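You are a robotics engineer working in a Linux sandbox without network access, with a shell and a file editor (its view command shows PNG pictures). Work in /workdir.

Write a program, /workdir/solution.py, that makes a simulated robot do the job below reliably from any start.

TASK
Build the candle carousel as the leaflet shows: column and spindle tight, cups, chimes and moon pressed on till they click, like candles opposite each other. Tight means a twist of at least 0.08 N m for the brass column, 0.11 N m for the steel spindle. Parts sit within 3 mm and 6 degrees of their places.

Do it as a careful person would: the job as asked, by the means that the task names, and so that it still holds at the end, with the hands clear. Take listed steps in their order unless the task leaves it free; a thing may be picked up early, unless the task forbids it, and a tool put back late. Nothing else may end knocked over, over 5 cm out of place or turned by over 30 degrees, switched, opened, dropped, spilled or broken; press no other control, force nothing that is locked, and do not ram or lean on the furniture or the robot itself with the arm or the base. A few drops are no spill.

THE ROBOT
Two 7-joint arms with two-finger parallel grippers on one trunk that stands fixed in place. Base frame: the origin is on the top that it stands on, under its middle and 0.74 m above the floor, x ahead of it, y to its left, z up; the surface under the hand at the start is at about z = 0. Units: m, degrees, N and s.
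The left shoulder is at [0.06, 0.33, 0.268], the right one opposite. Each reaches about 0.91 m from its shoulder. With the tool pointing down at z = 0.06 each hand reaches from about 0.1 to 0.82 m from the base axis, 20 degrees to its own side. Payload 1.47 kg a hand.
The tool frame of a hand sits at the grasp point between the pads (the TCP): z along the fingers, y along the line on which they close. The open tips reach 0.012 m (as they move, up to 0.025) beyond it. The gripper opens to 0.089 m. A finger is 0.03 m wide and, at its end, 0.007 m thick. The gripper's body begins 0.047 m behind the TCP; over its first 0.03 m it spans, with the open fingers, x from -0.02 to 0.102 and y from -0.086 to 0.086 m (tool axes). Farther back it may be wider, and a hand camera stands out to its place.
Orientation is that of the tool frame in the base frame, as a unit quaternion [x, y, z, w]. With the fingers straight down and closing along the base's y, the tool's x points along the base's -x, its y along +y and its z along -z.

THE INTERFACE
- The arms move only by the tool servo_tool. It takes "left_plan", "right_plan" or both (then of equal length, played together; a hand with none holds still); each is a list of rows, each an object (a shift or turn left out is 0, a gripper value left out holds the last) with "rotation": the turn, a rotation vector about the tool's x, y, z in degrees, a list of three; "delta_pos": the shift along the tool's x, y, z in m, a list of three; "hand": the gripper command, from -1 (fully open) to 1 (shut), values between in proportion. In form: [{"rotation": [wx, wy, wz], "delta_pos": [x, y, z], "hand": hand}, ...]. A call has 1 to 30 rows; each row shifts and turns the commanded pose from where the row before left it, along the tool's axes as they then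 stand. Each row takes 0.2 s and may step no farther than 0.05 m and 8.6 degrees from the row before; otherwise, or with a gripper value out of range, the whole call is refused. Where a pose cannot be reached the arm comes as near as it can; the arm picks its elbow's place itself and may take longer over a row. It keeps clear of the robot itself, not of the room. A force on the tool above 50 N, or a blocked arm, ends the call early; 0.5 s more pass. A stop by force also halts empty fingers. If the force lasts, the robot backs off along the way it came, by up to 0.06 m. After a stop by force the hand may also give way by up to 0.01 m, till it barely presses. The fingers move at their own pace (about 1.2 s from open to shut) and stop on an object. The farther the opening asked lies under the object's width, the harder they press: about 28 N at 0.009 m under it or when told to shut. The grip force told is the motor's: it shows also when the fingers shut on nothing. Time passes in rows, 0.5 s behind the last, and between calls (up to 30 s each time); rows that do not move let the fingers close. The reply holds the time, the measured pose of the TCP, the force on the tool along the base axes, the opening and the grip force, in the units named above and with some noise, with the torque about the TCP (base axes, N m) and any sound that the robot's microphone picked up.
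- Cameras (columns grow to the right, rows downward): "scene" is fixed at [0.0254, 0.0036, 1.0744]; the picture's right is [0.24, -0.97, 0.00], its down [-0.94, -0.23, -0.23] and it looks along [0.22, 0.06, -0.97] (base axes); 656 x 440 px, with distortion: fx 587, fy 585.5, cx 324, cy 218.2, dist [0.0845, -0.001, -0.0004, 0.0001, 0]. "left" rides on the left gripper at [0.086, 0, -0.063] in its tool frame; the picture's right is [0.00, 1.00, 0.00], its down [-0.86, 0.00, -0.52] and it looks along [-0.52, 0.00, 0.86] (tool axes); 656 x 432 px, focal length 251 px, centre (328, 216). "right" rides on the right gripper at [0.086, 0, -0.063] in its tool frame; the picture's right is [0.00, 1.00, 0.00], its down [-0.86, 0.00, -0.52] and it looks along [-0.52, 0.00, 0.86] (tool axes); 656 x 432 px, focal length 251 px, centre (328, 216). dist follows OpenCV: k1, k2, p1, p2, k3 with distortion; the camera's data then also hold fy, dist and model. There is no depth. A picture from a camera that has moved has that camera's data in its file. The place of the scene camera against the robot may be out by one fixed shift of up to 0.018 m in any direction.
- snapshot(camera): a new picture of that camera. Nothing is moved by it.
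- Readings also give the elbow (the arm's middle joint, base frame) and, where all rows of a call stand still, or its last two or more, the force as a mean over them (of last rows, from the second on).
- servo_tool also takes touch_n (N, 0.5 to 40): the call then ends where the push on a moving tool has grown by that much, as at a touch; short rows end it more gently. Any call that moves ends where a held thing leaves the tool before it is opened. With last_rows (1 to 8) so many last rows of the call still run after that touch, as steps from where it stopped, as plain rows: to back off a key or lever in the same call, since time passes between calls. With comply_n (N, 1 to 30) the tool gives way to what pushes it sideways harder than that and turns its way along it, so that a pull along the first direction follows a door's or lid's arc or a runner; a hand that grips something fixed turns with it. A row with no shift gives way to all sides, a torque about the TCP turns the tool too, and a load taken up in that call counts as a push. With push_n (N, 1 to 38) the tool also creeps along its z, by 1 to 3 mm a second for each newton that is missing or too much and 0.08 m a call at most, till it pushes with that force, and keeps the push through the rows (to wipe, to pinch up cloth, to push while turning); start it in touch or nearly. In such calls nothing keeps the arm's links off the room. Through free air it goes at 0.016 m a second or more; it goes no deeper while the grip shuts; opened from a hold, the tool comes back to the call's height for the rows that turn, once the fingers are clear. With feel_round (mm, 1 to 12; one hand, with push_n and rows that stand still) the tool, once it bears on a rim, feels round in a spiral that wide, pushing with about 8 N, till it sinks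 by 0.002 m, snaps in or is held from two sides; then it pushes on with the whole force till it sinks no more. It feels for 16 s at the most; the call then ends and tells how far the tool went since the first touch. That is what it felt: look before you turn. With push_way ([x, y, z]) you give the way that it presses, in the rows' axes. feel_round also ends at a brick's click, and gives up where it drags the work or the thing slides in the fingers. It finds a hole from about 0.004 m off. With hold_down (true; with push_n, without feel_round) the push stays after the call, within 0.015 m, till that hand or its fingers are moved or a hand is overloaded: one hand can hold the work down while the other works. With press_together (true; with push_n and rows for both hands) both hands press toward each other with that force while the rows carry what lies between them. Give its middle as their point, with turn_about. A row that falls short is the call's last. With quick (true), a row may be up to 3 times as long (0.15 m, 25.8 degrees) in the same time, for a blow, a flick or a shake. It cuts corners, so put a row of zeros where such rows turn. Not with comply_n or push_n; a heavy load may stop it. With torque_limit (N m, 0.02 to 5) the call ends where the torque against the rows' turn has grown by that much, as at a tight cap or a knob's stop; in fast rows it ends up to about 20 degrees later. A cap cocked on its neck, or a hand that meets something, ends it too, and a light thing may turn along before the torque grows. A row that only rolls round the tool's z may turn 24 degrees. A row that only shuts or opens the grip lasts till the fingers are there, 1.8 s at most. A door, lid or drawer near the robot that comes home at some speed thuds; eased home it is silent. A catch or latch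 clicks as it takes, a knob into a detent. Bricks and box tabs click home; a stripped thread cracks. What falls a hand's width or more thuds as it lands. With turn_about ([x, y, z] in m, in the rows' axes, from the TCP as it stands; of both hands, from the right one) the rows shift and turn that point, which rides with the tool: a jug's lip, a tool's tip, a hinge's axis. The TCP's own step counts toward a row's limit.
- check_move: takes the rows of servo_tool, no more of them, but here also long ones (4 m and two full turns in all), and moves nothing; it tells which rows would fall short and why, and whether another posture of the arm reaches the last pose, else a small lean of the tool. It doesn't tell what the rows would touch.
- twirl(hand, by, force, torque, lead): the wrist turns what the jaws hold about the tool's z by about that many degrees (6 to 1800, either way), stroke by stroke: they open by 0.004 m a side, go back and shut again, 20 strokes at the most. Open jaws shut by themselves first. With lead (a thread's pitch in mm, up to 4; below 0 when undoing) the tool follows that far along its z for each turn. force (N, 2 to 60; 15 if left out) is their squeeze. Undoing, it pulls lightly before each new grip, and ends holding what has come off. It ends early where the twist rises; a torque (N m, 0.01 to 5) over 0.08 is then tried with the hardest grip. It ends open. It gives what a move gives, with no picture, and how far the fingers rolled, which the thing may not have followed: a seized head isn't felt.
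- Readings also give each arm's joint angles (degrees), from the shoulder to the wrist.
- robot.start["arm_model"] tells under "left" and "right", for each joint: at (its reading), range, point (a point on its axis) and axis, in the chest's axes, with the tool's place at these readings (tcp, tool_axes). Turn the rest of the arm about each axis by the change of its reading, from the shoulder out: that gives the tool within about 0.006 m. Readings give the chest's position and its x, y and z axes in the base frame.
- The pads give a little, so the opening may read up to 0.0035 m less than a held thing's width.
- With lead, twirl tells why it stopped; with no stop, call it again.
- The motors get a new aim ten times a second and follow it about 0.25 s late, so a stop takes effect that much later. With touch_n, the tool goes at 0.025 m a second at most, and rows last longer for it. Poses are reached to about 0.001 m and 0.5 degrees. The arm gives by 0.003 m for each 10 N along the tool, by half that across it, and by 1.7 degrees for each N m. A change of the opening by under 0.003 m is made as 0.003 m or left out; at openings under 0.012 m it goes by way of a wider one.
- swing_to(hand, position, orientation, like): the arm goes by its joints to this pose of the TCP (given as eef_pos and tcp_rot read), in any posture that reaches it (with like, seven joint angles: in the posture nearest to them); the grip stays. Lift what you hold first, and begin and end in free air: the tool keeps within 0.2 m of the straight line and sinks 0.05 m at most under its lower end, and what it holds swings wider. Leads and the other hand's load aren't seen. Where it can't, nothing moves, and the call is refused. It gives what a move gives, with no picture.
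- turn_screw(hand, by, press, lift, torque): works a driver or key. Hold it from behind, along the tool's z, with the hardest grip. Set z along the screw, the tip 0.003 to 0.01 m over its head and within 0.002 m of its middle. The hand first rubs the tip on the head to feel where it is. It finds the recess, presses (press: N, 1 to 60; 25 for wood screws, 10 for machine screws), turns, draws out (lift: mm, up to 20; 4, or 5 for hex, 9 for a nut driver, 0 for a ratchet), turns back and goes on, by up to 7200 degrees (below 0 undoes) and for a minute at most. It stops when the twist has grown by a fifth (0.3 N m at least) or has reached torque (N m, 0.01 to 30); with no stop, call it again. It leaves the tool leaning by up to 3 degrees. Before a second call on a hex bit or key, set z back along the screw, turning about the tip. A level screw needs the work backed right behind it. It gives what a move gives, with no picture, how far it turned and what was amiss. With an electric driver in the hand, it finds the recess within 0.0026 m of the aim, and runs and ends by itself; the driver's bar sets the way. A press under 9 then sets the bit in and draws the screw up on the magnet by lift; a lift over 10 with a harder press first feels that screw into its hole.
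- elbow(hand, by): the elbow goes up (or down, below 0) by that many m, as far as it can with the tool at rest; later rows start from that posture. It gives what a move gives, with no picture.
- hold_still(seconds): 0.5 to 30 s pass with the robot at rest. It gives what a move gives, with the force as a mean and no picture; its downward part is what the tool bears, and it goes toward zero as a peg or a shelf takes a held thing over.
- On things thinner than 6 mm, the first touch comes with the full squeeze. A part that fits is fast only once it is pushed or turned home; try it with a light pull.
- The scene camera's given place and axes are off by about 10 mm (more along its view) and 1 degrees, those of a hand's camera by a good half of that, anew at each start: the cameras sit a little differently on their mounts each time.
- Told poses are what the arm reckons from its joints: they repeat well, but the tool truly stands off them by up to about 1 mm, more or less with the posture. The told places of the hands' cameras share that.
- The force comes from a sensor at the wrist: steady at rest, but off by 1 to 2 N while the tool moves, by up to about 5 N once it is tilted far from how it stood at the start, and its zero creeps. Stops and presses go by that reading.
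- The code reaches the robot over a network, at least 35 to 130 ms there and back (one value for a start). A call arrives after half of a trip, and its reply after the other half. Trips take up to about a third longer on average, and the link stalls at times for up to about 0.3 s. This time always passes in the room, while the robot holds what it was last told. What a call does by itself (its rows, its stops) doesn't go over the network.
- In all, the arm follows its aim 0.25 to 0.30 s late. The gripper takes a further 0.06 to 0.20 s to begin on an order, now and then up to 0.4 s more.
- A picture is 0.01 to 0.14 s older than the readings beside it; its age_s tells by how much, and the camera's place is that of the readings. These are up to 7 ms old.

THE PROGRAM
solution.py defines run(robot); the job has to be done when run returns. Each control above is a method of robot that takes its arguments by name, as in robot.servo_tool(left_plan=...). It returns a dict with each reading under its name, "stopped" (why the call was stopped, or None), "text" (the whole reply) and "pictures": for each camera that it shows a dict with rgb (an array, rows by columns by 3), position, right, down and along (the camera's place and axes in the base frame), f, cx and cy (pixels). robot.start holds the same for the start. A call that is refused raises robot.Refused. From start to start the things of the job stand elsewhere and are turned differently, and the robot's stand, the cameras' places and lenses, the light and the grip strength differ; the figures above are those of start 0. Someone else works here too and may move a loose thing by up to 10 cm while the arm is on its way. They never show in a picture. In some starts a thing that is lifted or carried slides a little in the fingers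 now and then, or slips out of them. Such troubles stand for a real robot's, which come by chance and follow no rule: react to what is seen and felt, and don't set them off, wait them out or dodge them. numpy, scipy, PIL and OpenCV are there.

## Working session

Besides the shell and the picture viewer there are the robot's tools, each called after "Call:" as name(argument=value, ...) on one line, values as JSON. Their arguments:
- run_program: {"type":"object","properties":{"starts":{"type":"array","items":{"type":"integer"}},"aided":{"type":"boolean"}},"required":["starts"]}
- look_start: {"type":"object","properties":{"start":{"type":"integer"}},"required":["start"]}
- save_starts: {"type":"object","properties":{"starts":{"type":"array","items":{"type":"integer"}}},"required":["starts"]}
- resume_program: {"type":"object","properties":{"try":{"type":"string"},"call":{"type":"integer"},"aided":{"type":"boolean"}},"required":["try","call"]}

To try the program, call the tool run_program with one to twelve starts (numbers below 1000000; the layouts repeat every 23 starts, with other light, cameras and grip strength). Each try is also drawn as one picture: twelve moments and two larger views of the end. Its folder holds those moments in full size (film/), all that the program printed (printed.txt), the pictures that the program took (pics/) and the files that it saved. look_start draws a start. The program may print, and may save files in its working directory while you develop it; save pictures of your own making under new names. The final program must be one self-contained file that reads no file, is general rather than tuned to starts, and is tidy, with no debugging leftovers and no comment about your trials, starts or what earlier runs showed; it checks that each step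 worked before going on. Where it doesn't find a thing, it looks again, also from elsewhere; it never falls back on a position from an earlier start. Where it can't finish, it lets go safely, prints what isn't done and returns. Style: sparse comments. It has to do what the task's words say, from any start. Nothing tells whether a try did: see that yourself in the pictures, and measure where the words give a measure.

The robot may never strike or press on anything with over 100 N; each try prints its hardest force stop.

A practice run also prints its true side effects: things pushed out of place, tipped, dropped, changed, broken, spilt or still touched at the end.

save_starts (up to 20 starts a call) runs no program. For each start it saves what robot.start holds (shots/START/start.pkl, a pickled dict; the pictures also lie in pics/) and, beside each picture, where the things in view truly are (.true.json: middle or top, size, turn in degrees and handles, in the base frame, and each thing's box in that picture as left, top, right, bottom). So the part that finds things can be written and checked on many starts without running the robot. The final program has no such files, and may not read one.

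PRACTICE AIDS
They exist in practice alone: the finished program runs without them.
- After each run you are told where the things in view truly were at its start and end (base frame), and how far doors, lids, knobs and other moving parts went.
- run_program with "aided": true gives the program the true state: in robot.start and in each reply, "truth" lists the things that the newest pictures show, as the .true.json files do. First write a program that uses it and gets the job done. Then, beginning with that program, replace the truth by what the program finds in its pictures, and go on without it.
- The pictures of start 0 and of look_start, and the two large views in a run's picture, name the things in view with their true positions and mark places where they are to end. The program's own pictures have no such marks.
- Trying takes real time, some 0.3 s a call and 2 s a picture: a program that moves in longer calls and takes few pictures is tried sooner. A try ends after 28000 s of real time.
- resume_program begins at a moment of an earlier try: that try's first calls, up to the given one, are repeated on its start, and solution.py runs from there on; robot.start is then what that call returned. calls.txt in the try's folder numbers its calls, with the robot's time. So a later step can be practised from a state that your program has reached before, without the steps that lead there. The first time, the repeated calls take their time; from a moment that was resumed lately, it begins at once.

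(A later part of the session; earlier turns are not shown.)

```bash
cd /workdir && cat dev/src/d_kin.py dev/src/e_fit.py
```

```text
# ---------------------------------------------------------------- the arms

# Balls round the links of the stretched-out arm, from its shoulder: link, x, y, z, radius.
ARM_BALLS = np.array([
    (0, 0, 0, -0.24, 0.052), (0, 0, 0, -0.2, 0.052), (0, 0, 0, -0.16, 0.052), (0, 0, 0, -0.12, 0.052),
    (1, 0, 0, -0.08, 0.052), (1, 0, 0.01, -0.04, 0.054), (1, 0, 0, 0, 0.052), (1, 0, 0.04, 0, 0.052),
    (2, 0, 0.075, 0, 0.052), (2, 0, 0.075, 0.045, 0.048), (2, 0, 0.06, 0.085, 0.048), (2, 0, 0.02, 0.1, 0.05),
    (2, 0, 0, 0.125, 0.05), (2, 0, 0, 0.16, 0.05), (3, 0, 0, 0.2, 0.05), (3, 0.025, -0.005, 0.245, 0.052),
    (3, 0.0525, 0, 0.293, 0.05), (3, 0.0525, -0.04, 0.293, 0.05), (4, 0.0525, -0.075, 0.293, 0.05),
    (4, 0.025, -0.07, 0.33, 0.047), (4, 0, -0.045, 0.36, 0.047), (4, -0.025, -0.005, 0.38, 0.048),
    (4, -0.025, 0, 0.42, 0.047), (4, -0.025, 0, 0.46, 0.047), (5, -0.025, 0, 0.5, 0.046),
    (5, -0.025, -0.025, 0.53, 0.044), (5, -0.025, -0.06, 0.56, 0.038), (5, -0.025, -0.07, 0.6, 0.038),
    (5, -0.025, -0.06, 0.6355, 0.044), (5, -0.025, -0.02, 0.6355, 0.044), (6, -0.025, 0.025, 0.6355, 0.044),
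    (6, -0.063, 0.01, 0.64, 0.044), (6, -0.101, 0, 0.635, 0.044), (6, -0.101, 0, 0.665, 0.044),
    (6, -0.101, 0, 0.695, 0.044), (6, -0.101, 0, 0.725, 0.044)])
BALL_LINK = ARM_BALLS[:, 0].astype(int)
BALL_RADIUS = ARM_BALLS[:, 4]


class Arm:
    """Kinematics of one arm; joint angles in degrees, batched along the first axis."""

    def __init__(self, model, chest):
        back, points, axes = chest, [], []
        for point, axis, at in zip(np.array(model["point"]), unit(model["axis"]), model["at"]):
            points.append(apply(back, point))
            axes.append(back[:3, :3] @ axis)
            back = back @ shift(*point) @ turn(axis, -at) @ shift(*-point)
        self.tool = back @ frame(Rotation.from_matrix(np.array(model["tool_axes"]).T).as_matrix(), model["tcp"])
        self.points, self.axes = np.array(points), np.array(axes)
        self.spin = np.array([cross_matrix(w) for w in axes])
        self.spin2 = self.spin @ self.spin
        self.low, self.high = np.array(model["range"]).T
        self.shoulder = self.points[0]
        self.side = np.sign(self.axes[0, 2])
        self.centres = self.shoulder + ARM_BALLS[:, 1:4] * (1, self.side, 1)

    def links(self, q):
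        a = np.radians(q)[:, :, None, None]
        joint = np.zeros((len(q), 7, 4, 4))
        joint[..., :3, :3] = np.eye(3) + np.sin(a) * self.spin + (1 - np.cos(a)) * self.spin2
        joint[..., :3, 3] = self.points - (joint[..., :3, :3] @ self.points[:, :, None])[..., 0]
        joint[..., 3, 3] = 1
        out = np.empty((len(q), 8, 4, 4))
        out[:, 0] = np.eye(4)
        for i in range(7):
            out[:, i + 1] = out[:, i] @ joint[:, i]
        return out

    def pose(self, q):
        return self.links(np.atleast_2d(q))[:, 7] @ self.tool

    def balls(self, q):
        L = self.links(np.atleast_2d(q))[:, BALL_LINK]
        return (L[..., :3, :3] @ self.centres[:, :, None])[..., 0] + L[..., :3, 3]

    def solve(self, targets, q, rounds=30):
        """Joint angles near q that reach the targets, and which of them do."""
        q = np.array(q, float)
        for i in range(rounds + 1):
            L = self.links(q)
            T = L[:, 7] @ self.tool
            rot = Rotation.from_matrix(targets[..., :3, :3] @ T[:, :3, :3].transpose(0, 2, 1)).as_rotvec()
            miss = np.c_[targets[..., :3, 3] - T[:, :3, 3], 0.25 * rot]
            if i == rounds or norm(miss).max() < 2e-5:
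                return q, norm(miss) < 3e-4
            w = (L[:, :7, :3, :3] @ self.axes[:, :, None])[..., 0]
            p = (L[:, :7, :3, :3] @ self.points[:, :, None])[..., 0] + L[:, :7, :3, 3]
            J = np.concatenate([np.cross(w, T[:, None, :3, 3] - p), 0.25 * w], 2)
            damping = (1e-5 + 0.02 * norm(miss))[:, None, None] * np.eye(6)
            step = np.degrees(J @ np.linalg.solve(J.transpose(0, 2, 1) @ J + damping, miss[..., None]))[..., 0]
            q += step / np.maximum(1, np.abs(step).max(1, keepdims=True) / 25)

    def room(self, q):
        return np.minimum(q - self.low, self.high - q).min(-1)

    def awkwardness(self, q):
        tight = np.maximum(0, 25 - np.minimum(q - self.low, self.high - q))
        straight_wrist = np.maximum(0, 25 - np.abs(q[..., 5]))
        elbow = self.balls(q)[:, 16, 2]
        twisted = (q[..., 2] / 150) ** 2 + (q[..., 4] / 170) ** 2 + 0.5 * (q[..., 5] < 0)
        return ((tight ** 2).sum(-1) + straight_wrist ** 2) / 300 + 8 * np.maximum(0, 0.52 - elbow) + twisted

    def postures(self, target, near=None):
        """Different joint sets that reach the target, within the joints' ranges."""
        wrist = apply(target, (0, 0, -0.2)) - self.shoulder
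        bearing = np.degrees(np.arctan2(wrist[1], wrist[0]))
        side = self.side
        seeds = np.array([(side * (bearing - swivel), -10, side * swivel, 125, roll, 60 if abs(roll) < 100 else -30, 0)
                          for swivel in (-60, -30, 0, 30, 60) for roll in (-150, -70, 0, 70, 150)], float)
        rot = Rotation.from_matrix(self.pose(seeds)[:, :3, :3].transpose(0, 2, 1) @ target[:3, :3]).as_quat()
        seeds[:, 6] = side * np.degrees(2 * np.arctan2(rot[:, 2], rot[:, 3]))
        if near is not None:
            seeds = np.vstack([near, seeds])
        q, reached = self.solve(target, seeds)
        q = (q + 178) % 360 - 178
        q[:, 3] = (q[:, 3] + 90) % 360 - 90
        return q[reached & (self.room(q) > 4)]

    def follow(self, q, poses):
        """The postures passed on straight lines through the poses from each of q; NaN where that fails."""
        path, here = [q], poses[0]
        for pose in poses[1:]:
            for T in steps(here, pose, 0.04, 20):
                q, reached = self.solve(T, q, 8)
                path.append(np.where((reached & (self.room(q) > 4))[:, None], q, np.nan))
            here = pose
        return np.stack(path, 1)


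# ---------------------------------------------------------------- pictures and edge fitting

def adjoint(T):
    R = T[:3, :3]
    return np.block([[R, cross_matrix(T[:3, 3]) @ R], [np.zeros((3, 3)), R]])


def spread(mm, degrees):
    return np.r_[np.broadcast_to(mm, 3) * MM, np.radians(np.broadcast_to(degrees, 3))]


class Pose:
    """An estimated pose: T is the estimate, sigma how far along its own axes it may be from where it began."""

    def __init__(self, T, sigma=None):
        self.T, self.first, self.sigma = T.copy(), T.copy(), sigma


class Body(Pose):
    def __init__(self, shape, T, sigma=None):
        super().__init__(T, sigma)
        self.shape = shape


class View:
    """One picture; mount corrects the told place of the camera on its hand, error that of the hand."""

    def __init__(self, picture, mount, fingers=()):
        self.rgb = cv2.GaussianBlur(picture["rgb"].astype(np.float32), (0, 0), 0.6)
        axes = np.c_[picture["right"], picture["down"], picture["along"]]
        self.told = frame(Rotation.from_matrix(axes).as_matrix(), picture["position"])
        self.f, self.centre = picture["f"], np.array([picture["cx"], picture["cy"]]) - 0.5
        self.size = np.array(self.rgb.shape[1::-1])
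        self.mount, self.error, self.fingers = mount, Pose(np.eye(4)), list(fingers)

    def camera(self, riding=False):
        return self.told @ self.mount.T if riding else self.told @ self.mount.T @ self.error.T

    def pixels(self, local):
        return local[..., :2] / np.maximum(local[..., 2:], 1e-3) * self.f + self.centre

    def project(self, points):
        return self.pixels(apply(inv(self.camera()), points))

    def within(self, uv, margin=3):
        return ((uv > margin) & (uv < self.size - 1 - margin)).all(-1)

    def ground(self, uv, z):
        """Where the pixels' rays meet the level z."""
        C = self.camera()
        rays = np.c_[(np.atleast_2d(uv) - self.centre) / self.f, np.ones(np.size(uv) // 2)] @ C[:3, :3].T
        return C[:3, 3] + rays * (z - C[2, 3]) / np.minimum(rays[:, 2:], -1e-3)

    def sample(self, uv, image=None):
        uv = uv.astype(np.float32)
        return cv2.remap(self.rgb if image is None else image, uv[..., 0], uv[..., 1], cv2.INTER_LINEAR,
                         borderMode=cv2.BORDER_REPLICATE)

    def hidden(self, points, others):
        eye, hidden = self.camera()[:3, 3], np.zeros(len(points), bool)
        rays, reach = unit(points - eye), norm(points - eye)
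        for other in others:
            to_middle = apply(other.T, other.shape.middle) - eye
            near = ~hidden & (norm(np.cross(rays, to_middle)) < other.shape.radius)
            near &= reach > norm(to_middle) - other.shape.radius
            if near.any():
                back = inv(other.T)
                hidden[near] = other.shape.crossing(apply(back, eye), apply(back, points[near])) < 0.995
        return hidden

    def contour(self, body, others=(), most=260):
        T = inv(self.camera()) @ body.T
        if T[2, 3] + body.shape.radius < 0.02:
            return np.zeros(0, int), np.zeros(0)
        index, trust = body.shape.contour(inv(T)[:3, 3], most)
        local = apply(T, body.shape.at[index])
        seen = self.within(self.pixels(local)) & (local[:, 2] > 0.02)
        index, trust = index[seen], trust[seen]
        seen = ~self.hidden(apply(body.T, body.shape.at[index]), [o for o in [*self.fingers, *others] if o is not body])
        return index[seen], trust[seen]

    def lines(self, body, index):
        """The samples in the camera's frame, their pixels and the outward normals there."""
        T = inv(self.camera(body in self.fingers)) @ body.T
        local = apply(T, body.shape.at[index])
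        uv = self.pixels(local)
        run = unit(self.pixels(local + 1e-4 * body.shape.tangent[index] @ T[:3, :3].T) - uv)
        out = self.pixels(local + 1e-4 * body.shape.out[index] @ T[:3, :3].T) - uv
        normal = run[:, ::-1] * (1, -1)
        return local, uv, normal * np.where((normal * out).sum(1, keepdims=True) < 0, -1, 1)

    def edges(self, uv, normal, reach, tone):
        """Offset and strength (0 to 1) of the likeliest edge across each sample."""
        steps = np.arange(-np.ceil(reach) - 1.5, np.ceil(reach) + 1.6, 0.5)
        line = uv[:, None] + steps[:, None] * normal[:, None]
        side = normal[:, None, ::-1] * (1, -1)
        colour = (self.sample(line) + self.sample(line + side) + self.sample(line - side)) / 3
        change = colour[:, 2:] - colour[:, :-2]
        slope, level = norm(change), colour[:, 1:-1] + 25
        relative = change / level
        contrast = np.sqrt(relative.mean(2) ** 2 + 9 * relative.var(2))
        contrast[change.sum(2) * tone[:, None] > 0] = 0
        before, here, after = slope[:, :-2], slope[:, 1:-1], slope[:, 2:]
        offset = steps[2:-2] + 0.25 * np.clip((before - after) / np.minimum(before - 2 * here + after, -1e-6), -1, 1)
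        strength = contrast[:, 1:-1] ** 2 / (contrast[:, 1:-1] ** 2 + 0.05 ** 2) * ((here >= before) & (here > after))
        merit = strength * (1 + 0.15 * np.log(contrast[:, 1:-1] + 1e-3)) * np.exp(-0.7 * (offset / reach) ** 2)
        best = np.arange(len(uv)), merit.argmax(1)
        return offset[best], strength[best]


def fit(sights, others=(), reaches=(6, 4, 3, 2, 1.5, 1.5), most=260):
    """Moves every pose with a sigma until the bodies' edges lie on those in the views; sights are (view, body)."""
    linked = [p for view, body in sights for p in (body, view.mount, view.error) if p.sigma is not None]
    free = list(dict.fromkeys(linked))
    bodies = list(dict.fromkeys([*others, *(b for v, b in sights if b not in v.fingers)]))
    for reach in reaches:
        matches = []
        for view, body in sights:
            index, trust = view.contour(body, bodies, most)
            if len(index) > 5:
                _, uv, normal = view.lines(body, index)
                offset, strength = view.edges(uv, normal, reach, body.shape.tones(index, trust))
                weight = strength * trust * min(1, 60 / len(index))
                matches.append((view, body, index, uv + offset[:, None] * normal, normal, weight))
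        for _ in range(2):
            H = np.diag(np.concatenate([p.sigma ** -2.0 for p in free]))
            g = H @ np.concatenate([untwist(inv(p.T) @ p.first) for p in free])
            for view, body, index, found, normal, weight in matches:
                riding = body in view.fingers
                T = inv(view.camera(riding)) @ body.T
                local = apply(T, body.shape.at[index])
                miss = ((found - view.pixels(local)) * normal).sum(1)
                a = view.f / local[:, 2:] * np.c_[normal, -(normal * local[:, :2]).sum(1) / local[:, 2]]
                J, links = np.c_[a, np.cross(local, a)], np.zeros((6, len(g)))
                for pose, link in ((body, adjoint(T)), (view.mount, -np.eye(6)), (view.error, -np.eye(6) * (not riding))):
                    if pose.sigma is not None:
                        links[:, 6 * free.index(pose):6 * free.index(pose) + 6] = link
                w = weight / (0.35 * reach) ** 2 / (1 + (miss / (0.45 * reach)) ** 2)
                H += links.T @ (J.T * w) @ J @ links
                g += links.T @ (J.T * w) @ miss
            for pose, step in zip(free, np.linalg.solve(H, g).reshape(-1, 6)):
                pose.T = pose.T @ twist(step)


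def agreement(view, body, others=(), tolerance=0.8):
    """How much of the body's outline lies on edges in the view (0 to 1), and how long it is in samples."""
    index, trust = view.contour(body, others)
    index, trust = index[trust > 0.5], trust[trust > 0.5]
    if len(index) < 6:
        return 0.0, 0
    _, uv, normal = view.lines(body, index)
    offset, strength = view.edges(uv, normal, 2 * tolerance, body.shape.tones(index, trust))
    return float(np.mean(strength * np.exp(-0.5 * (offset / tolerance) ** 2))), len(index)
```

```bash
cd /workdir && cat dev/src/f_space.py dev/src/g_hand.py dev/ex/h.py
```

```text
# ---------------------------------------------------------------- keeping clear

GRIPPER_MARGIN = np.array([0.6, 0.6, 1, 1, 2, 2, 2, 2, 2, 2, 5, 5, 6, 6]) * MM
TOOL_BALLS = np.array([(0, 0, -0.11, 0.056), (0, 0.055, -0.06, 0.035), (0, -0.055, -0.06, 0.035), (0, 0, -0.01, 0.05),
                       (0.092, 0, -0.088, 0.026)])
FAR = 0.05


class Space:
    """What one hand has to keep clear of. Its methods give the room to spare, up to FAR."""

    def __init__(self, hand, skip=()):
        cell, other = hand.cell, hand.other
        self.arm = hand.arm
        bodies = [b for b in (*cell.parts, *cell.fixtures, other.gripper()) if b not in skip and b is not hand.held]
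        self.points = np.vstack([apply(b.T, b.shape.skin) for b in bodies])
        self.tree = cKDTree(self.points[np.unique(np.floor(self.points / 0.008), axis=0, return_index=True)[1]])
        self.balls = other.arm.balls(other.q)[0]
        fixtures = [b for b in cell.fixtures if b not in skip]
        self.planes = np.vstack([b.shape.planes @ inv(b.T) for b in fixtures])
        starts = np.cumsum([0] + [len(b.shape.planes) for b in fixtures])
        self.first = np.concatenate([b.shape.first + start for b, start in zip(fixtures, starts)])

    def over_fixtures(self, points):
        return np.maximum.reduceat(points @ self.planes[:, :3].T + self.planes[:, 3], self.first, -1).min(-1)

    def around(self, shape, T, margin):
        back = inv(T)
        local = apply(back, self.points)
        local = local[((local > shape.corners.min(0) - FAR / 2) & (local < shape.corners.max(0) + FAR / 2)).all(1)]
        corner_margin = np.repeat(np.broadcast_to(margin, len(shape.pieces)), [len(p) for p in shape.pieces])
        return min((shape.depth(local) - margin).min(initial=FAR / 2),
                   (shape.depth(apply(back, self.balls)).min(1) - BALL_RADIUS).min() - 0.012,
                   (self.over_fixtures(apply(T, shape.corners)) - corner_margin).min())

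    def tool(self, T, opening, load=None):
        """load is a body in the tool's frame."""
        spare = self.around(gripper_shape(round(opening / MM)), T, GRIPPER_MARGIN)
        return spare if load is None or spare < 0 else min(spare, self.around(load.shape, T @ load.T, 0.5 * MM))

    def sweep(self, poses, opening, load=None, enough=0.0):
        spare = self.tool(poses[0], opening, load)
        for A, B in zip(poses, poses[1:]):
            for T in steps(A, B, 0.008, 5):
                if spare < enough:
                    return spare
                spare = min(spare, self.tool(T, opening, load))
        return spare

    def links(self, q):
        balls = self.arm.balls(q)
        moving, radius = balls[:, BALL_LINK > 1], BALL_RADIUS[BALL_LINK > 1]
        gaps = [np.minimum(self.tree.query(moving, distance_upper_bound=0.12)[0], self.over_fixtures(moving)) - radius - 0.01,
                (norm(moving[:, :, None] - self.balls) - BALL_RADIUS).min(2) - radius - 0.015]
        T = self.arm.pose(q)
        tool = TOOL_BALLS[:, :3] @ T[:, :3, :3].transpose(0, 2, 1) + T[:, None, :3, 3]
        for far_end, radii, last_link in ((tool, TOOL_BALLS[:, 3], 4), (balls[:, 26:], BALL_RADIUS[26:], 2)):
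            near_end = BALL_LINK <= last_link
            gaps.append((norm(far_end[:, :, None] - balls[:, None, near_end]) - BALL_RADIUS[near_end]).min(2) - radii)
        return np.hstack(gaps).min(1).clip(max=FAR)

    def swing(self, a, b, opening, load, enough):
        """Whether the joints can go straight from a to b; near either end it may be as tight as that end is."""
        coarse = self.arm.pose(np.linspace(a, b, 9))
        length = norm(np.diff(coarse[:, :3, 3], axis=0)).sum() + 0.002 * np.abs(b - a).max()
        path = np.linspace(a, b, int(length / 0.014) + 2)
        links, poses = self.links(path), self.arm.pose(path)
        gone = np.linspace(0, length, len(path))
        if (links < np.minimum(0.004, min(links[0], links[-1]) - 0.002)).any():
            return False
        ends = [self.tool(poses[i], opening, load) for i in (0, -1)]
        needed = np.minimum(enough, np.minimum(ends[0] + 0.1 * gone, ends[1] + 0.1 * gone[::-1]) - 0.002)
        order = sorted(range(1, len(path) - 1), key=lambda i: -(i & -i))
        return all(self.tool(poses[i], opening, load) >= needed[i] for i in order)

    def routes(self, start, goal, opening, load):
        """Lists of postures that lead to the goal, the plainest first."""
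        known = {}

        def free(a, b):
            key = a.tobytes() + b.tobytes()
            if key not in known:
                known[key] = self.swing(a, b, opening, load, 0.014)
            return known[key]

        def aside(q, by):
            T = self.arm.pose(q)[0]
            path = self.arm.follow(q[None], [T, moved(T, by)])[0]
            return [] if np.isnan(path).any() else [path[-1]]

        def exits(q):
            T = self.arm.pose(q)[0]
            ways = [0.07 * EZ, 0.16 * EZ, 0.28 * EZ, -0.1 * T[:3, 2], (0, 0.15 * np.sign(self.arm.shoulder[1]), 0.1)]
            return [p for by in ways for p in aside(q, np.array(by)) if free(q, p)]

        def lengths(route):
            return np.abs(np.diff([start, *route], axis=0)).max(1).sum() + 40 * len(route)

        if free(start, goal):
            yield [goal]
        outs, ins = exits(start), exits(goal)
        plain = [[p, goal] for p in outs + ins] + [[a, b, goal] for a in outs for b in ins]
        middle = (start + goal) / 2
        scatter = np.random.default_rng(0).normal(size=(40, 7)) * (25, 12, 20, 20, 35, 30, 45)
        detours = [np.clip(middle + d - (0, 0, 0, 15, 0, 0, 0), self.arm.low + 6, self.arm.high - 6) for d in scatter]
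        detours = [p for p in detours if self.links(p[None])[0] > 0.01 and self.tool(self.arm.pose(p)[0], opening, load) > 0.02]
        wide = [[*outs[-2:-1], p, *ins[-2:-1], goal] for p in detours] + [[*outs[:1], p, *ins[:1], goal] for p in detours]
        for route in sorted(plain, key=lengths) + sorted(wide, key=lengths):
            if all(free(a, b) for a, b in zip([start, *route], route)):
                yield route

    def postures(self, poses, near):
        """Postures at the first pose from which the arm can follow the others, each with its cost, the best first."""
        paths = self.arm.follow(self.arm.postures(poses[0], near), poses) if len(poses) > 1 else \
            self.arm.postures(poses[0], near)[:, None]
        paths = paths[~np.isnan(paths).any((1, 2))]
        if not len(paths):
            return []
        spare = self.links(paths.reshape(-1, 7)).reshape(len(paths), -1).min(1)
        cost = self.arm.awkwardness(paths.reshape(-1, 7)).reshape(len(paths), -1).max(1)
        cost += np.abs(paths[:, 0] - near).max(1) / 200 + np.maximum(0, 0.03 - spare) / 0.02
        return [(cost[i], paths[i, 0]) for i in np.argsort(cost) if spare[i] > 0.004]


# ---------------------------------------------------------------- the hands

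CAMERA_TURN = Rotation.from_euler("zy", [90, -31.15], degrees=True).as_matrix()
CAMERA_PLACE = {"left": (0.0862, 0, -0.0639), "right": (0.0862, 0, -0.0617)}
WIDE = 0.0887


class Trouble(Exception):
    """A step that didn't work."""


class Hand:
    def __init__(self, cell, name, model):
        self.cell, self.name = cell, name
        self.arm = Arm(model, shift(*cell.robot.start["chest position"]))
        self.camera = frame(CAMERA_TURN, CAMERA_PLACE[name])
        self.mount = Pose(np.eye(4), spread(6, 0.7))
        self.held = self.grip = self.aim = None

    @property
    def other(self):
        return self.cell.hands[OTHER[self.name]]

    def read(self, reply):
        def reading(what):
            return np.array(reply[f"{self.name}_{what}"])

        self.q, self.opening = reading("joint angles"), float(reading("opening"))
        self.T = frame(Rotation.from_quat(reading("tcp_rot")).as_matrix(), reading("eef_pos"))
        self.moment = reading("moment")
        self.force = np.array(reply.get(f"{self.name}_mean force", reading("contact_force")))
        if self.aim is None or apart(self.aim, self.T)[0] > 0.005:
            self.aim = self.T
        if self.held:
            self.held.T = self.T @ self.grip

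    def gripper(self):
        return Body(gripper_shape(round(self.opening / MM)), self.T)

    def load(self):
        return self.held and Body(self.held.shape, self.grip)

    def rows(self, rows, **options):
        return self.cell.call("servo_tool", **{f"{self.name}_plan": rows}, **options)

    def row_to(self, T):
        """One row, as finely as the arm takes it."""
        step = untwist(inv(self.aim) @ T)
        by, about = step[:3].round(4), np.degrees(step[3:]).round(1)
        self.aim = self.aim @ twist(np.r_[by, np.radians(about)])
        return {"delta_pos": by.tolist(), "rotation": about.tolist()}

    def line(self, target, step=0.04, degrees=8, rest=0, **options):
        """Moves straight to the target; tells whether the move was stopped on the way."""
        poses = steps(self.aim, target, step, degrees)
        poses += [None] * rest
        for i in range(0, len(poses), 30):
            reply = self.rows([{} if T is None else self.row_to(T) for T in poses[i:i + 30]], **options)
            if reply["stopped"] or "push_n" in options:
                self.aim = self.T
            if reply["stopped"] and not options:
                raise Trouble(f"the {self.name} hand was stopped: {reply['stopped']}")
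            if reply["stopped"]:
                return True
        return False

    def move(self, by, **options):
        return self.line(moved(self.aim, by), **options)

    def jaws(self, opening):
        self.rows([{"hand": float(np.clip(1 - 2 * opening / WIDE, -1, 1))}])

    def swing(self, q):
        self.aim = self.arm.pose(q)[0]
        try:
            reply = self.cell.call("swing_to", hand=self.name, position=self.aim[:3, 3].tolist(), like=q.tolist(),
                                   orientation=Rotation.from_matrix(self.aim[:3, :3]).as_quat().tolist())
        except self.cell.robot.Refused:
            self.aim = self.T
            return False
        if reply["stopped"]:
            self.aim = self.T
            raise Trouble(f"the {self.name} hand was stopped: {reply['stopped']}")
        return True

    def glide(self, goal):
        """Joint-wise straight to the goal, in as many swings as keep the tool near its chords."""
        path = self.arm.pose(np.linspace(self.q, goal, 13))[:, :3, 3]
        bulge = norm(np.cross(path - path[0], unit(path[-1] - path[0] + 1e-6))).max()
        sag = min(path[0, 2], path[-1, 2]) - path[:, 2].min()
        if bulge < 0.16 and sag < 0.035 and self.swing(goal):
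            return True
        middle = (self.q + goal) / 2
        return np.abs(goal - self.q).max() > 12 and self.glide(middle) and self.glide(goal)

    def travel(self, postures, space=None):
        """Goes to the first of the postures to which there is a free way; tells whether there was one."""
        space = space or Space(self)
        for _, goal in postures[:3]:
            for route in itertools.islice(space.routes(self.q, goal, self.opening, self.load()), 2):
                start = self.q
                if all(self.glide(q) for q in route):
                    return True
                if np.abs(self.q - start).max() > 2:
                    break
        return False

    def snap(self):
        view = View(self.cell.robot.snapshot(camera=self.name)["pictures"][self.name], self.mount)
        view.tool = view.told @ inv(self.camera)
        place = shift(0, self.opening / 2, tip_of(self.opening))
        view.fingers = [Body(shape_of("finger"), view.tool @ turn(EZ, a) @ place) for a in (0, 180)]
        if self.held:
            self.held.T = view.tool @ self.grip
        return view
import pickle,time,os,traceback
np.set_printoptions(precision=2,suppress=True,linewidth=200)
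MOUNT={'right':twist(np.r_[-4.09,-2.4,-8.64,0.42,8.84,-1.61]*MM),'left':twist(np.r_[6.25,-0.44,4.59,6.4,7.9,2.3]*MM)}
S0=pickle.load(open('/workdir/shots/0/start.pkl','rb'))
def pr(T): return '%s yaw %.1f tilt %.1f'%(T[:3,3]*1000,yaw_of(T),tilt_of(T))
class Rec:
    def __init__(s,robot): s.r=robot; s.Refused=robot.Refused; s.start={**S0,**robot.start}; s.log=[]; s.pics=[]; s.n=0; s.last=robot.start; s.tag=''
    def __getattr__(s,name):
        def f(**k):
            s.n+=1
            try: r=getattr(s.r,name)(**k)
            except s.r.Refused as e: print('REFUSED',name,str(e)[:60],np.round(k.get('like',0)),np.round(s.last.get(k.get('hand','')+'_joint angles',0))); raise
            if name=='snapshot':
                p=dict(r['pictures'][k['camera']]); p['reply']={a:v for a,v in s.last.items() if a not in('pictures','text','arm_model')}; p['cam']=k['camera']; p['truth']=r.get('truth'); s.pics.append((s.tag,p)); s.truth=r.get('truth')
            else:
                s.last=r; s.log.append((s.n,name,k,{a:b for a,b in r.items() if a!='pictures'}))
                for l in r['text'].split('\n'):
                    if 'sound' in l or 'heard' in l or 'click' in l or 'thud' in l: print('   #%d'%s.n,l)
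            return r
        return f
def box(xs,ys,zs,sp=12): return Body(Solid([block(xs,ys,zs)],sp),np.eye(4))
ROUND=spread((3,3,2),(2,2,0.01)); ANY=spread((3,3,2),(2,2,6)); FIX=spread((1,1,0.5),(0.2,0.2,0.5)); FIXR=spread((1,1,0.5),(0.2,0.2,0.01))
BASE=upright((0.2594,0.0705,0.0),-33.8)
class X:
    def __init__(s,robot):
        s.robot=Rec(robot); s.hands={h:Hand(s,h,S0['arm_model'][h]) for h in HANDS}; s.L,s.R=s.hands['left'],s.hands['right']
        for h in HANDS: s.hands[h].mount=Pose(MOUNT[h])
        s.boards=[box((170,470),(225,465),(0,18)),box((150,440),(-320,-92),(0,18))]
        s.fixtures=[box((-300,900),(-900,900),(-50,0),400),*s.boards,box((-120,85),(-60,60),(0,135)),box((-110,25),(-30,30),(0,900),40),box((-900,900),(540,600),(0,1500),400),
                    Body(Solid([np.vstack([block((485,),(-235,215),(0,)),block((640,),(-235,215),(270,)),block((760,),(-235,215),(0,))])],30),np.eye(4))]
        s.parts=[]; s.p={}
        if 'left_eef_pos' not in robot.start: s.call('hold_still',seconds=0.5)
        else:
            for h in s.hands.values(): h.read(robot.start)
    def add(s,name,T,sig):
        b=Body(shape_of(name.rstrip('0123456789')),T,sig); s.parts.append(b); s.p[name]=b; return b
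    def call(s,name,**k):
        r=getattr(s.robot,name)(**k)
        for h in s.hands.values(): h.read(r)
        return r
    def say(s,h,tag=''):
        r=s.robot.last; extra=[l for l in r['text'].split('\n') if l and not l.startswith(('left_','right_','time','chest')) and 'joints allow' not in l]
        e=' | '.join(extra).replace('the force on the tool changed by as much as was asked','TOUCH').replace("the commanded pose now lies on the row's line, as far along as the tool got",'').replace('the commanded pose is now the measured one','=')
        print('#%d t%.0f'%(s.robot.n,r['time']),tag,h.name[0],h.T[:3,3]*1000,'d',(h.T[:3,3]-h.aim[:3,3])*1000,'F',h.force,'M',h.moment*1000,'o %.1f'%(h.opening*1000),e[:300])
    def true(s,name):
        for t in s.robot.truth or []:
            if name in t['name']: print('   true',t['name'],t['centre'],t['yaw'],t['tilt'],t['foot_top_z'])
    def snap(s,h,tag=''):
        s.robot.tag=tag; v=h.snap(); v.error.sigma=spread(0.3,0.08); return v
    def go(s,h,*poses,skip=()):
        sp=Space(h,skip); g=sp.tool(poses[0],h.opening,h.load()); ps=sp.postures(poses,h.q)
        if g<0 or not ps or not h.travel(ps,sp): raise Trouble('no way %s gap %.3f postures %d'%(pr(poses[0]),g,len(ps)))
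    def eye(s,h,target,dist,R,down=20):
        C=R@h.camera; ray=C[:3,:3]@unit([0,-np.tan(np.radians(down)),1]); return moved(R,np.array(target)-dist*ray-C[:3,3])
    def save(s):
        pickle.dump(s.robot.pics,open('pics.pkl','wb')); pickle.dump(s.robot.log,open('log.pkl','wb'))
        pickle.dump(({n:(b.T,b.sigma) for n,b in s.p.items()},{n:([k for k,b in s.p.items() if b is h.held],h.grip) for n,h in s.hands.items()}),open('state.pkl','wb'))
    def restore(s,n):
        import glob; P,H=pickle.load(open(glob.glob('/workdir/runs/%03d_*/state.pkl'%n)[0],'rb'))
        for k,(T,sig) in P.items(): s.add(k,T,sig)
        for n,(k,g) in H.items():
            if k: s.hands[n].held=s.p[k[0]]; s.hands[n].grip=g
    def fit(s,vs,bs,**k):
        for b in bs: b.first=b.T.copy()
        fit([(v,b) for v in vs for b in bs],[*s.boards,*s.parts],**k)
    def locate(s,h,b,yaws,dist=0.15,lean=0,down=12):
        vs=[]
        for yaw in yaws: s.go(h,s.eye(h,apply(b.T,b.shape.middle),dist,pointing(yaw,lean),down=down)); vs.append(s.snap(h,'find'))
        s.fit(vs,[b]); print('found',pr(b.T),['%.2f'%agreement(v,b,s.boards)[0] for v in vs]); return vs
    def take(s,h,b,G,opening,back=0.05,lift=0.08,shut=0):
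        h.jaws(opening*MM); s.go(h,G@shift(0,0,-back),G,moved(G,(0,0,lift))); h.line(G,step=0.012,rest=2); s.say(h,'at'); v=s.snap(h,'pre')
        h.jaws(shut*MM); s.say(h,'shut'); v=s.snap(h,'shut'); g=inv(v.tool)@b.T; h.held,h.grip=b,g
        h.move((0,0,0.02),step=0.005); h.move((0,0,lift-0.02),rest=2); v=s.snap(h,'held'); sig=b.sigma; b.sigma=sig/4; s.fit([v],[b],reaches=(4,3,2,1.5)); b.sigma=sig; h.grip=inv(v.tool)@b.T
        print('grip',g[:3,3]*1000,'->',untwist(inv(g)@h.grip)*np.r_[[1000]*3,[57.3]*3],'%.2f'%agreement(v,b)[0])
    def portrait(s,h,looks=((0,0),(50,0),(-40,45),(20,-70)),at=(0.3,0,0.36)):
        """held part shown to the other hand: (yaw about its axis, tilt of its underside toward the camera)"""
        o=h.other; b=h.held; side=1 if h.name=='left' else -1; at=np.array(at)
        try:
            s.go(h,moved(pointing(-90*side,0),at+(0,0.12*side,0)))
            o.jaws(WIDE); s.go(o,s.eye(o,at,0.19,pointing(90*side,62),down=0))
        except Trouble as e: print(e); return
        for yaw,tilt in looks:
            Rt=turn(EZ,-90*side)@turn(EY,-tilt)@turn(EZ,yaw)@DOWN
            T=moved(Rt,at-apply(Rt@h.grip,b.shape.middle))
            try: s.go(h,T)
            except Trouble as e: print(e); continue
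            s.snap(o,'portrait'); s.robot.pics[-1][1]['part']=b.T.copy(); s.snap(h,'own'); s.robot.pics[-1][1]['part']=b.T.copy()
        s.go(o,moved(pointing(60*side,20),(0.3,-0.24*side,0.3)))
    def hover(s,h,goal,host,up):
        b=h.held; T=moved(goal,(0,0,up))@inv(h.grip); s.go(h,moved(T,(0,0,0.02)),T,goal@inv(h.grip))
        h.line(T,step=0.01,rest=2); v=s.snap(h,'over'); v.error.sigma=None; H0=host[0].T.copy(); sig=b.sigma; b.sigma=sig/6
        s.fit([v],[b,*host],reaches=(4,3,2,1.5,1.5)); b.sigma=sig; h.grip=inv(v.tool)@b.T
        goal=host[0].T@inv(H0)@goal; print('host',pr(host[0].T),'part-goal',(b.T[:3,3]-goal[:3,3])*1000,'%.1f'%apart(goal,b.T)[1],['%.2f'%agreement(v,o,s.parts)[0] for o in (b,*host)])
        return moved(goal@inv(h.grip),h.T[:3,3]-v.tool[:3,3])
    def press(s,h,T,up,over=0.003,touch=5,step=0.0015):
        h.line(moved(T,(0,0,up)),step=0.005,rest=2); h.line(moved(T,(0,0,-over)),step=step,touch_n=touch); s.say(h,'touch'); print('   left to go',(h.T[:3,3]-T[:3,3])*1000)
    def roll(s,h,deg,lead=0,step=24,rest=0,tag='roll',**k):
        q0=h.q[6]; r=h.line(h.aim@turn(EZ,deg/2)@shift(0,0,lead*MM*deg/720),degrees=step,**k) if abs(deg)>170 else False
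        if abs(deg)>170: deg/=2
        r=r or h.line(h.aim@turn(EZ,deg)@shift(0,0,lead*MM*deg/360),degrees=step,rest=rest,**k)
        if tag: s.say(h,tag+' q7 %.0f>%.0f'%(q0,h.q[6]))
        return r
    def release(s,h,opening,up=0.06):
        h.jaws(opening*MM); s.say(h,'open'); b=h.held; h.held=None; h.move((0,0,up),step=0.015); return b
def run(robot):
    x=X(robot); t=time.time()
    try: main(x,x.L,x.R)
    except Exception as e: print('ERR',repr(e),[(f.name,f.lineno) for f in traceback.extract_tb(e.__traceback__)][1:7])
    finally: x.save(); print('calls',x.robot.n,'wall %.0f cpu %.0f'%(time.time()-t,time.process_time()))
def watch(x,h,at,yaws,dist=0.2,leans=(62,50,40)):
    h.jaws(WIDE)
    for d in (dist,dist+0.04,dist+0.08):
      for lean in leans:
        for yaw in yaws:
            T=x.eye(h,at,d,pointing(yaw,lean),down=15); sp=Space(h)
            if sp.tool(T,h.opening)>0.012 and h.travel(sp.postures([T],h.q),sp): print('watch',d,lean,yaw); return
    raise Trouble('no watch')
def shove(x,h,T,most=38,step=0.0018,snap=None,n=20,say=1):
    """down along -z, holding the measured place sideways"""
    f0=h.force.copy(); A=h.aim
    for i in range(n):
        e=T[:3,3]-h.T[:3,3]; f=h.force-f0; e=0.5*e+f*0.14*MM; e[2]=-step
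        h.aim=A; h.move(e,rest=2); A=moved(A,e); h.aim=A
        done=x.robot.last.get('heard') or h.force[2]-f0[2]>most
        if done or i%say==0: print('   z %.1f'%((h.T[2,3]-T[2,3])*1000),'xy',(h.T[:2,3]-T[:2,3])*1000,'F',(h.force-f0).round(1),'M',h.moment*1000,'o %.1f'%(h.opening*1000))
        if snap is not None and i%2: x.snap(snap,'push')
        if done: break
    h.line(moved(h.T,(0,0,0.0005)),step=0.005,rest=2); x.say(h,'relaxed')
def gap(h,T,skip=(),opening=None):
    return Space(h,skip).tool(T,opening or h.opening,h.load())*1000
def feed(x,h,T,most=3,step=0.002,rest=0,until=-0.003):
    f0=h.force.copy(); A=h.aim; out=[]
    for i in range(30):
        e=T[:3,3]-h.T[:3,3]; f=h.force-f0; f[np.abs(f)<0.7]=0; e=0.8*e+f*0.14*MM; e[2]=-step
        h.aim=A; h.move(e,rest=rest); A=moved(A,e); h.aim=A; d=(h.T[:3,3]-T[:3,3])*1000; f=h.force-f0
        out.append('%.1f(%.1f %.1f|%.1f %.1f %.1f)'%(d[2],d[0],d[1],*f))
        if f[2]>most or d[2]<until*1000: break
    print('  ',' '.join(out)); return d[2]
def corner(T,cx,cz,lean,flip=False):
    """tool with its lowest pad corner at (cx,cz) of the part; lean>0 toward +x"""
    s=1 if lean>0 else -1
    return T@shift(cx*MM,0,cz*MM)@turn(EY,lean)@shift(-s*0.015,0,0.0245)@pointing(0 if flip else 180)
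```

```bash
cd /workdir && cat dev/data.py dev/lib.py dev/show.py dev/build.py dev/ex/e2.py && sed -n 1,123p dev/dims.py | head -60
```

```text
exec(open('/workdir/dev/lib.py').read())
SETS=sorted(int(f.split('start')[1].split('/')[0]) for f in glob.glob('/workdir/runs/02[45]_start*/pics.pkl') if 'start5/' not in f)
def survey(k):
    P=[p for _,p in pickle.load(open(glob.glob('/workdir/runs/02[45]_start%d/pics.pkl'%k)[0],'rb'))]; T={}
    for p in P:
        for t in p['truth']: T[(t['name'],)+tuple(np.round(np.array(t['centre'])/0.004))]=t
    out=[]
    for t in T.values():
        if not any(o['name']==t['name'] and norm(np.array(o['centre'])-t['centre'])<0.01 for o in out): out.append(t)
    return P,out
def pr(T): return '%s yaw %.1f tilt %.1f'%(T[:3,3]*1000,yaw_of(T),tilt_of(T))
import glob,pickle,sys,time,json
for _f in sorted(glob.glob('/workdir/dev/src/*.py')): exec(compile(open(_f).read(),_f,'exec'))
sys.path.insert(0,'/workdir/dev')
from sheet import sheet
np.set_printoptions(precision=2,suppress=True,linewidth=200)
def draw(view,bodies,centre=None,half=60,scale=4,others=(),gamma=1.0,rot=True):
    c=view.project(apply(bodies[0].T,bodies[0].shape.middle)) if centre is None else np.array(centre,float)
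    half=np.broadcast_to(half,2)
    o=np.round(c-half); M=np.array([[scale,0,-o[0]*scale],[0,scale,-o[1]*scale]],float)
    im=cv2.warpAffine(view.rgb[:,:,::-1].copy(),M,(int(2*half[0]*scale),int(2*half[1]*scale)),flags=cv2.INTER_CUBIC)
    im=(255*np.clip(im/255,0,1)**gamma).astype(np.uint8)
    for b in bodies:
        idx,outer=view.contour(b,list(others)+list(bodies),500)
        if len(idx)==0: continue
        _,uv,n=view.lines(b,idx)
        for p,k in zip((uv-o)*scale,outer>0.5):
            if scale>2: cv2.circle(im,(int(p[0]*8),int(p[1]*8)),8,(255,0,0) if k else (0,160,0),-1,cv2.LINE_AA,3)
            elif 0<=p[0]<im.shape[1]-1 and 0<=p[1]<im.shape[0]-1: im[int(p[1]+.5),int(p[0]+.5)]=(255,0,0) if k else (0,200,0)
    return cv2.rotate(im,cv2.ROTATE_180) if rot else im
import sys
exec(open('/workdir/dev/lib.py').read())
run=glob.glob('/workdir/runs/%03d_*'%int(sys.argv[1]))[0]
P=pickle.load(open(run+'/pics.pkl','rb'))
idx=[int(a) for a in sys.argv[2].split(',')] if len(sys.argv)>2 and sys.argv[2]!='all' else range(len(P))
cols=int(sys.argv[3]) if len(sys.argv)>3 else 3
crop=[float(a) if '.' in a else int(a) for a in sys.argv[4].split(',')] if len(sys.argv)>4 else None
ims=[cv2.rotate(P[i][1]['rgb'][:,:,::-1].copy(),cv2.ROTATE_180) for i in idx]
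if crop: ims=[cv2.resize(i[crop[1]:crop[3],crop[0]:crop[2]],None,fx=crop[4],fy=crop[4],interpolation=cv2.INTER_CUBIC) for i in ims]
sheet(ims,'/workdir/dev/v/a.png',cols=cols,labels=['%d %s %s'%(i,P[i][1]['cam'][0],P[i][0]) for i in idx]); print(len(P))
import glob,sys
src=''.join(open(f).read() for f in sorted(glob.glob('/workdir/dev/src/*.py')))
for n in sys.argv[1:]: src+='\n\n'+open('/workdir/dev/ex/%s.py'%n).read()
compile(src,'solution.py','exec'); open('/workdir/solution.py','w').write(src); print(len(src.splitlines()),'lines')
LOOKS=((0.32,0.04,20),(0.30,0.04,110),(0.33,0.24,80),(0.30,0.27,0),(0.45,0.27,0),(0.40,0.2,-60),(0.24,0.2,170),(0.11,0.16,160),(0.15,0.46,170))
def main(x,L,R):
    x.boards=[]; x.fixtures=[box((-300,900),(-900,900),(-50,0),400),box((100,550),(-500,500),(0,110),60),box((-120,85),(-60,60),(0,135)),box((-110,25),(-30,30),(0,900),40),box((-900,900),(560,600),(0,1500),400),
        Body(Solid([np.vstack([block((470,),(-400,300),(0,)),block((630,),(-400,300),(270,)),block((760,),(-400,300),(0,))])],30),np.eye(4))]
    x.fixtures[0].shape; x.parts=[]
    x.go(L,moved(pointing(-30,0),(0.3,0.33,0.3)))
    for h,side in ((R,-1),(L,1)):
        for i,(a,b,yaw) in enumerate(LOOKS):
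            if h is L and i>6: break
            try: x.go(h,x.eye(h,(a,b*side,0.02),0.27,pointing(-yaw*side),down=15))
            except Trouble as e: print(h.name,i,e); continue
            x.snap(h,'survey')
        x.go(h,moved(pointing(-30*side,0),(0.3,0.33*side,0.3)))
_run=run
def run(robot):
    global S0
    S0=robot.start; _run(robot)
exec(open('/workdir/dev/lib.py').read())
from scipy.spatial import cKDTree
def fitdims(make,par,groups,fixed=(),reaches=(4,3,2,1.5,1.5),prior=1.0,others=(),verbose=True):
    """groups: list of (body, views); bodies share the shape make(**par)"""
    names=[k for k in par if k not in fixed]; par=dict(par); p0=dict(par)
    for reach in reaches:
        S=make(**par); D=[]
        for k in names:
            S2=make(**{**par,k:par[k]+0.01})
            j=cKDTree(S2.at+0.002*S2.out+0.001*S2.n1*S2.n2).query(S.at+0.002*S.out+0.001*S.n1*S.n2)[1]
            d=(S2.at[j]-S.at); d-=S.tangent*(d*S.tangent).sum(1)[:,None]; d[norm(d)>0.06*MM]=0
            D.append(d/0.01)
        D=np.array(D); M=[]
        for b,vs in groups:
            b.shape=S
            for v in vs:
                idx,outer=v.contour(b,others,700)
                if len(idx)<8: continue
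                _,uv,n=v.lines(b,idx); mk=S.crease[idx]==2
                off,st=v.edges(uv,n,reach,S.tones(idx,outer))
                M.append((v,b,idx,uv+off[:,None]*n,n,st*outer*min(1,150/len(idx))))
        free=list(dict.fromkeys(p for v,b,*_ in M for p in (b,v.mount,v.error) if p.sigma is not None)); nd=len(names); N=nd+6*len(free)
        th=np.zeros(nd)
        for it in range(3):
            H=np.diag(np.concatenate([np.full(nd,prior**-2.)]+[p.sigma**-2. for p in free]))
            g=H@np.concatenate([[p0[k]-par[k]-t for k,t in zip(names,th)]]+[untwist(inv(p.T)@p.first) for p in free]); E=[]
            for v,b,idx,found,n,w in M:
                rid=b in v.fingers; T=inv(v.camera(rid))@b.T; loc=apply(T,S.at[idx]+np.einsum('k,kij->ij',th,D[:,idx]))
                miss=((found-v.pixels(loc))*n).sum(1); a=v.f/loc[:,2:]*np.c_[n,-(n*loc[:,:2]).sum(1)/loc[:,2]]
                J6=np.c_[a,np.cross(loc,a)]; J=np.zeros((len(idx),N)); J[:,:nd]=np.einsum('kij,ij->ik',D[:,idx],a@T[:3,:3])
                for p,l in ((b,adjoint(T)),(v.mount,-np.eye(6)),(v.error,-np.eye(6)*(not rid))):
                    if p.sigma is not None: i=nd+6*free.index(p); J[:,i:i+6]=J6@l
                ww=w/(0.35*reach)**2/(1+(miss/(0.45*reach))**2); H+=(J.T*ww)@J; g+=(J.T*ww)@miss; E.append(miss[w>0.3*w.max()])
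            s=np.linalg.solve(H,g); th+=s[:nd]
            for p,x in zip(free,s[nd:].reshape(-1,6)): p.T=p.T@twist(x)
        for k,t in zip(names,th): par[k]+=t
    sd=np.sqrt(np.diag(np.linalg.inv(H))[:nd]); S=make(**par)
    for b,vs in groups: b.shape=S
    if verbose: print(' '.join('%s=%.2f(%.2f)'%(k,par[k],s) for k,s in zip(names,sd)),'| med',np.median(np.abs(np.concatenate(E))).round(2))
    return par
def pr(T): return '%s yaw %.1f tilt %.1f'%(T[:3,3]*1000,yaw_of(T),tilt_of(T))
def tip_z(opening):
    a=np.arccos((opening/2-0.008997)/0.055)-np.arctan2(42.039,35.465)
    return 0.012+0.035465*np.sin(a)+0.042039*(np.cos(a)-1)
def toolT(r,h): return frame(Rotation.from_quat(r[h+'_tcp_rot']).as_matrix(),r[h+'_eef_pos'])
def mk_base(R=78,H=14,ch=1.5,pr_=58,pinr=3,pinh=9,sr=3,sh=11,g1=72,g2=70,g3=19,g4=17.5):
    pins=[rod(pinr,H-1,H+pinh,x=pr_*np.cos(a),y=pr_*np.sin(a),n=12) for a in np.radians([45,135,225,315])]
    return Shape([lathe((R,1),(R,H-ch),(R-ch,H),n=96),rod(sr,H-1,H+sh,n=12)]+pins,[(circle(r,H,n=64),EZ,t) for r,t in ((g1,1),(g2,-1),(g3,1),(g4,-1))],tone=0,spacing=2)
def mk_finger(w=15.5,t=5.5,tip=0,c=1.5,bw=10,bt=12.5,bz=10,face=0):
    pad=np.vstack([block((-w,w),(face,t),(-42,tip-c)),block((c-w,w-c),(face,t),(tip,))])
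    return Shape([pad,block((-bw,bw),(t-1,bt),(-45,-bz))],tone=-1,spacing=1.3)
NOM={'right':frame(Rotation.from_euler('zyx',[90,-31.15,0],degrees=True).as_matrix(),[0.0862,0,-0.0617]),'left':frame(Rotation.from_euler('zyx',[90,-31.15,0],degrees=True).as_matrix(),[0.0862,0,-0.0639])}
def add_fingers(v,h,opening,S):
    T=v.told@inv(NOM[h]); v.fingers=[Body(S,T@turn(EZ,a)@shift(0,opening/2,tip_z(opening))) for a in (0,180)]
import inspect
def defaults(f): return {k:v.default for k,v in inspect.signature(f).parameters.items()}
def mk_finger(w=15.1,t=7,tip=-0.1,c=1.2,bw=7.4,bt=13.7,bz=10.5,face=0.15):
    pad=np.vstack([block((-w,w),(face,t),(-37,tip-c)),block((c-w,w-c),(face,t),(tip,))])
    return Shape([pad,block((-bw,bw),(t-1,bt),(-37,-bz))],tone=-1,spacing=1.3)
def mk_hub(R=25,d=3,sr=18.5,so=5.5,si=3.3,sh=16,br=8.5,bh=24,pr_=2.5,ph=34,b0=20,nr=7):
```

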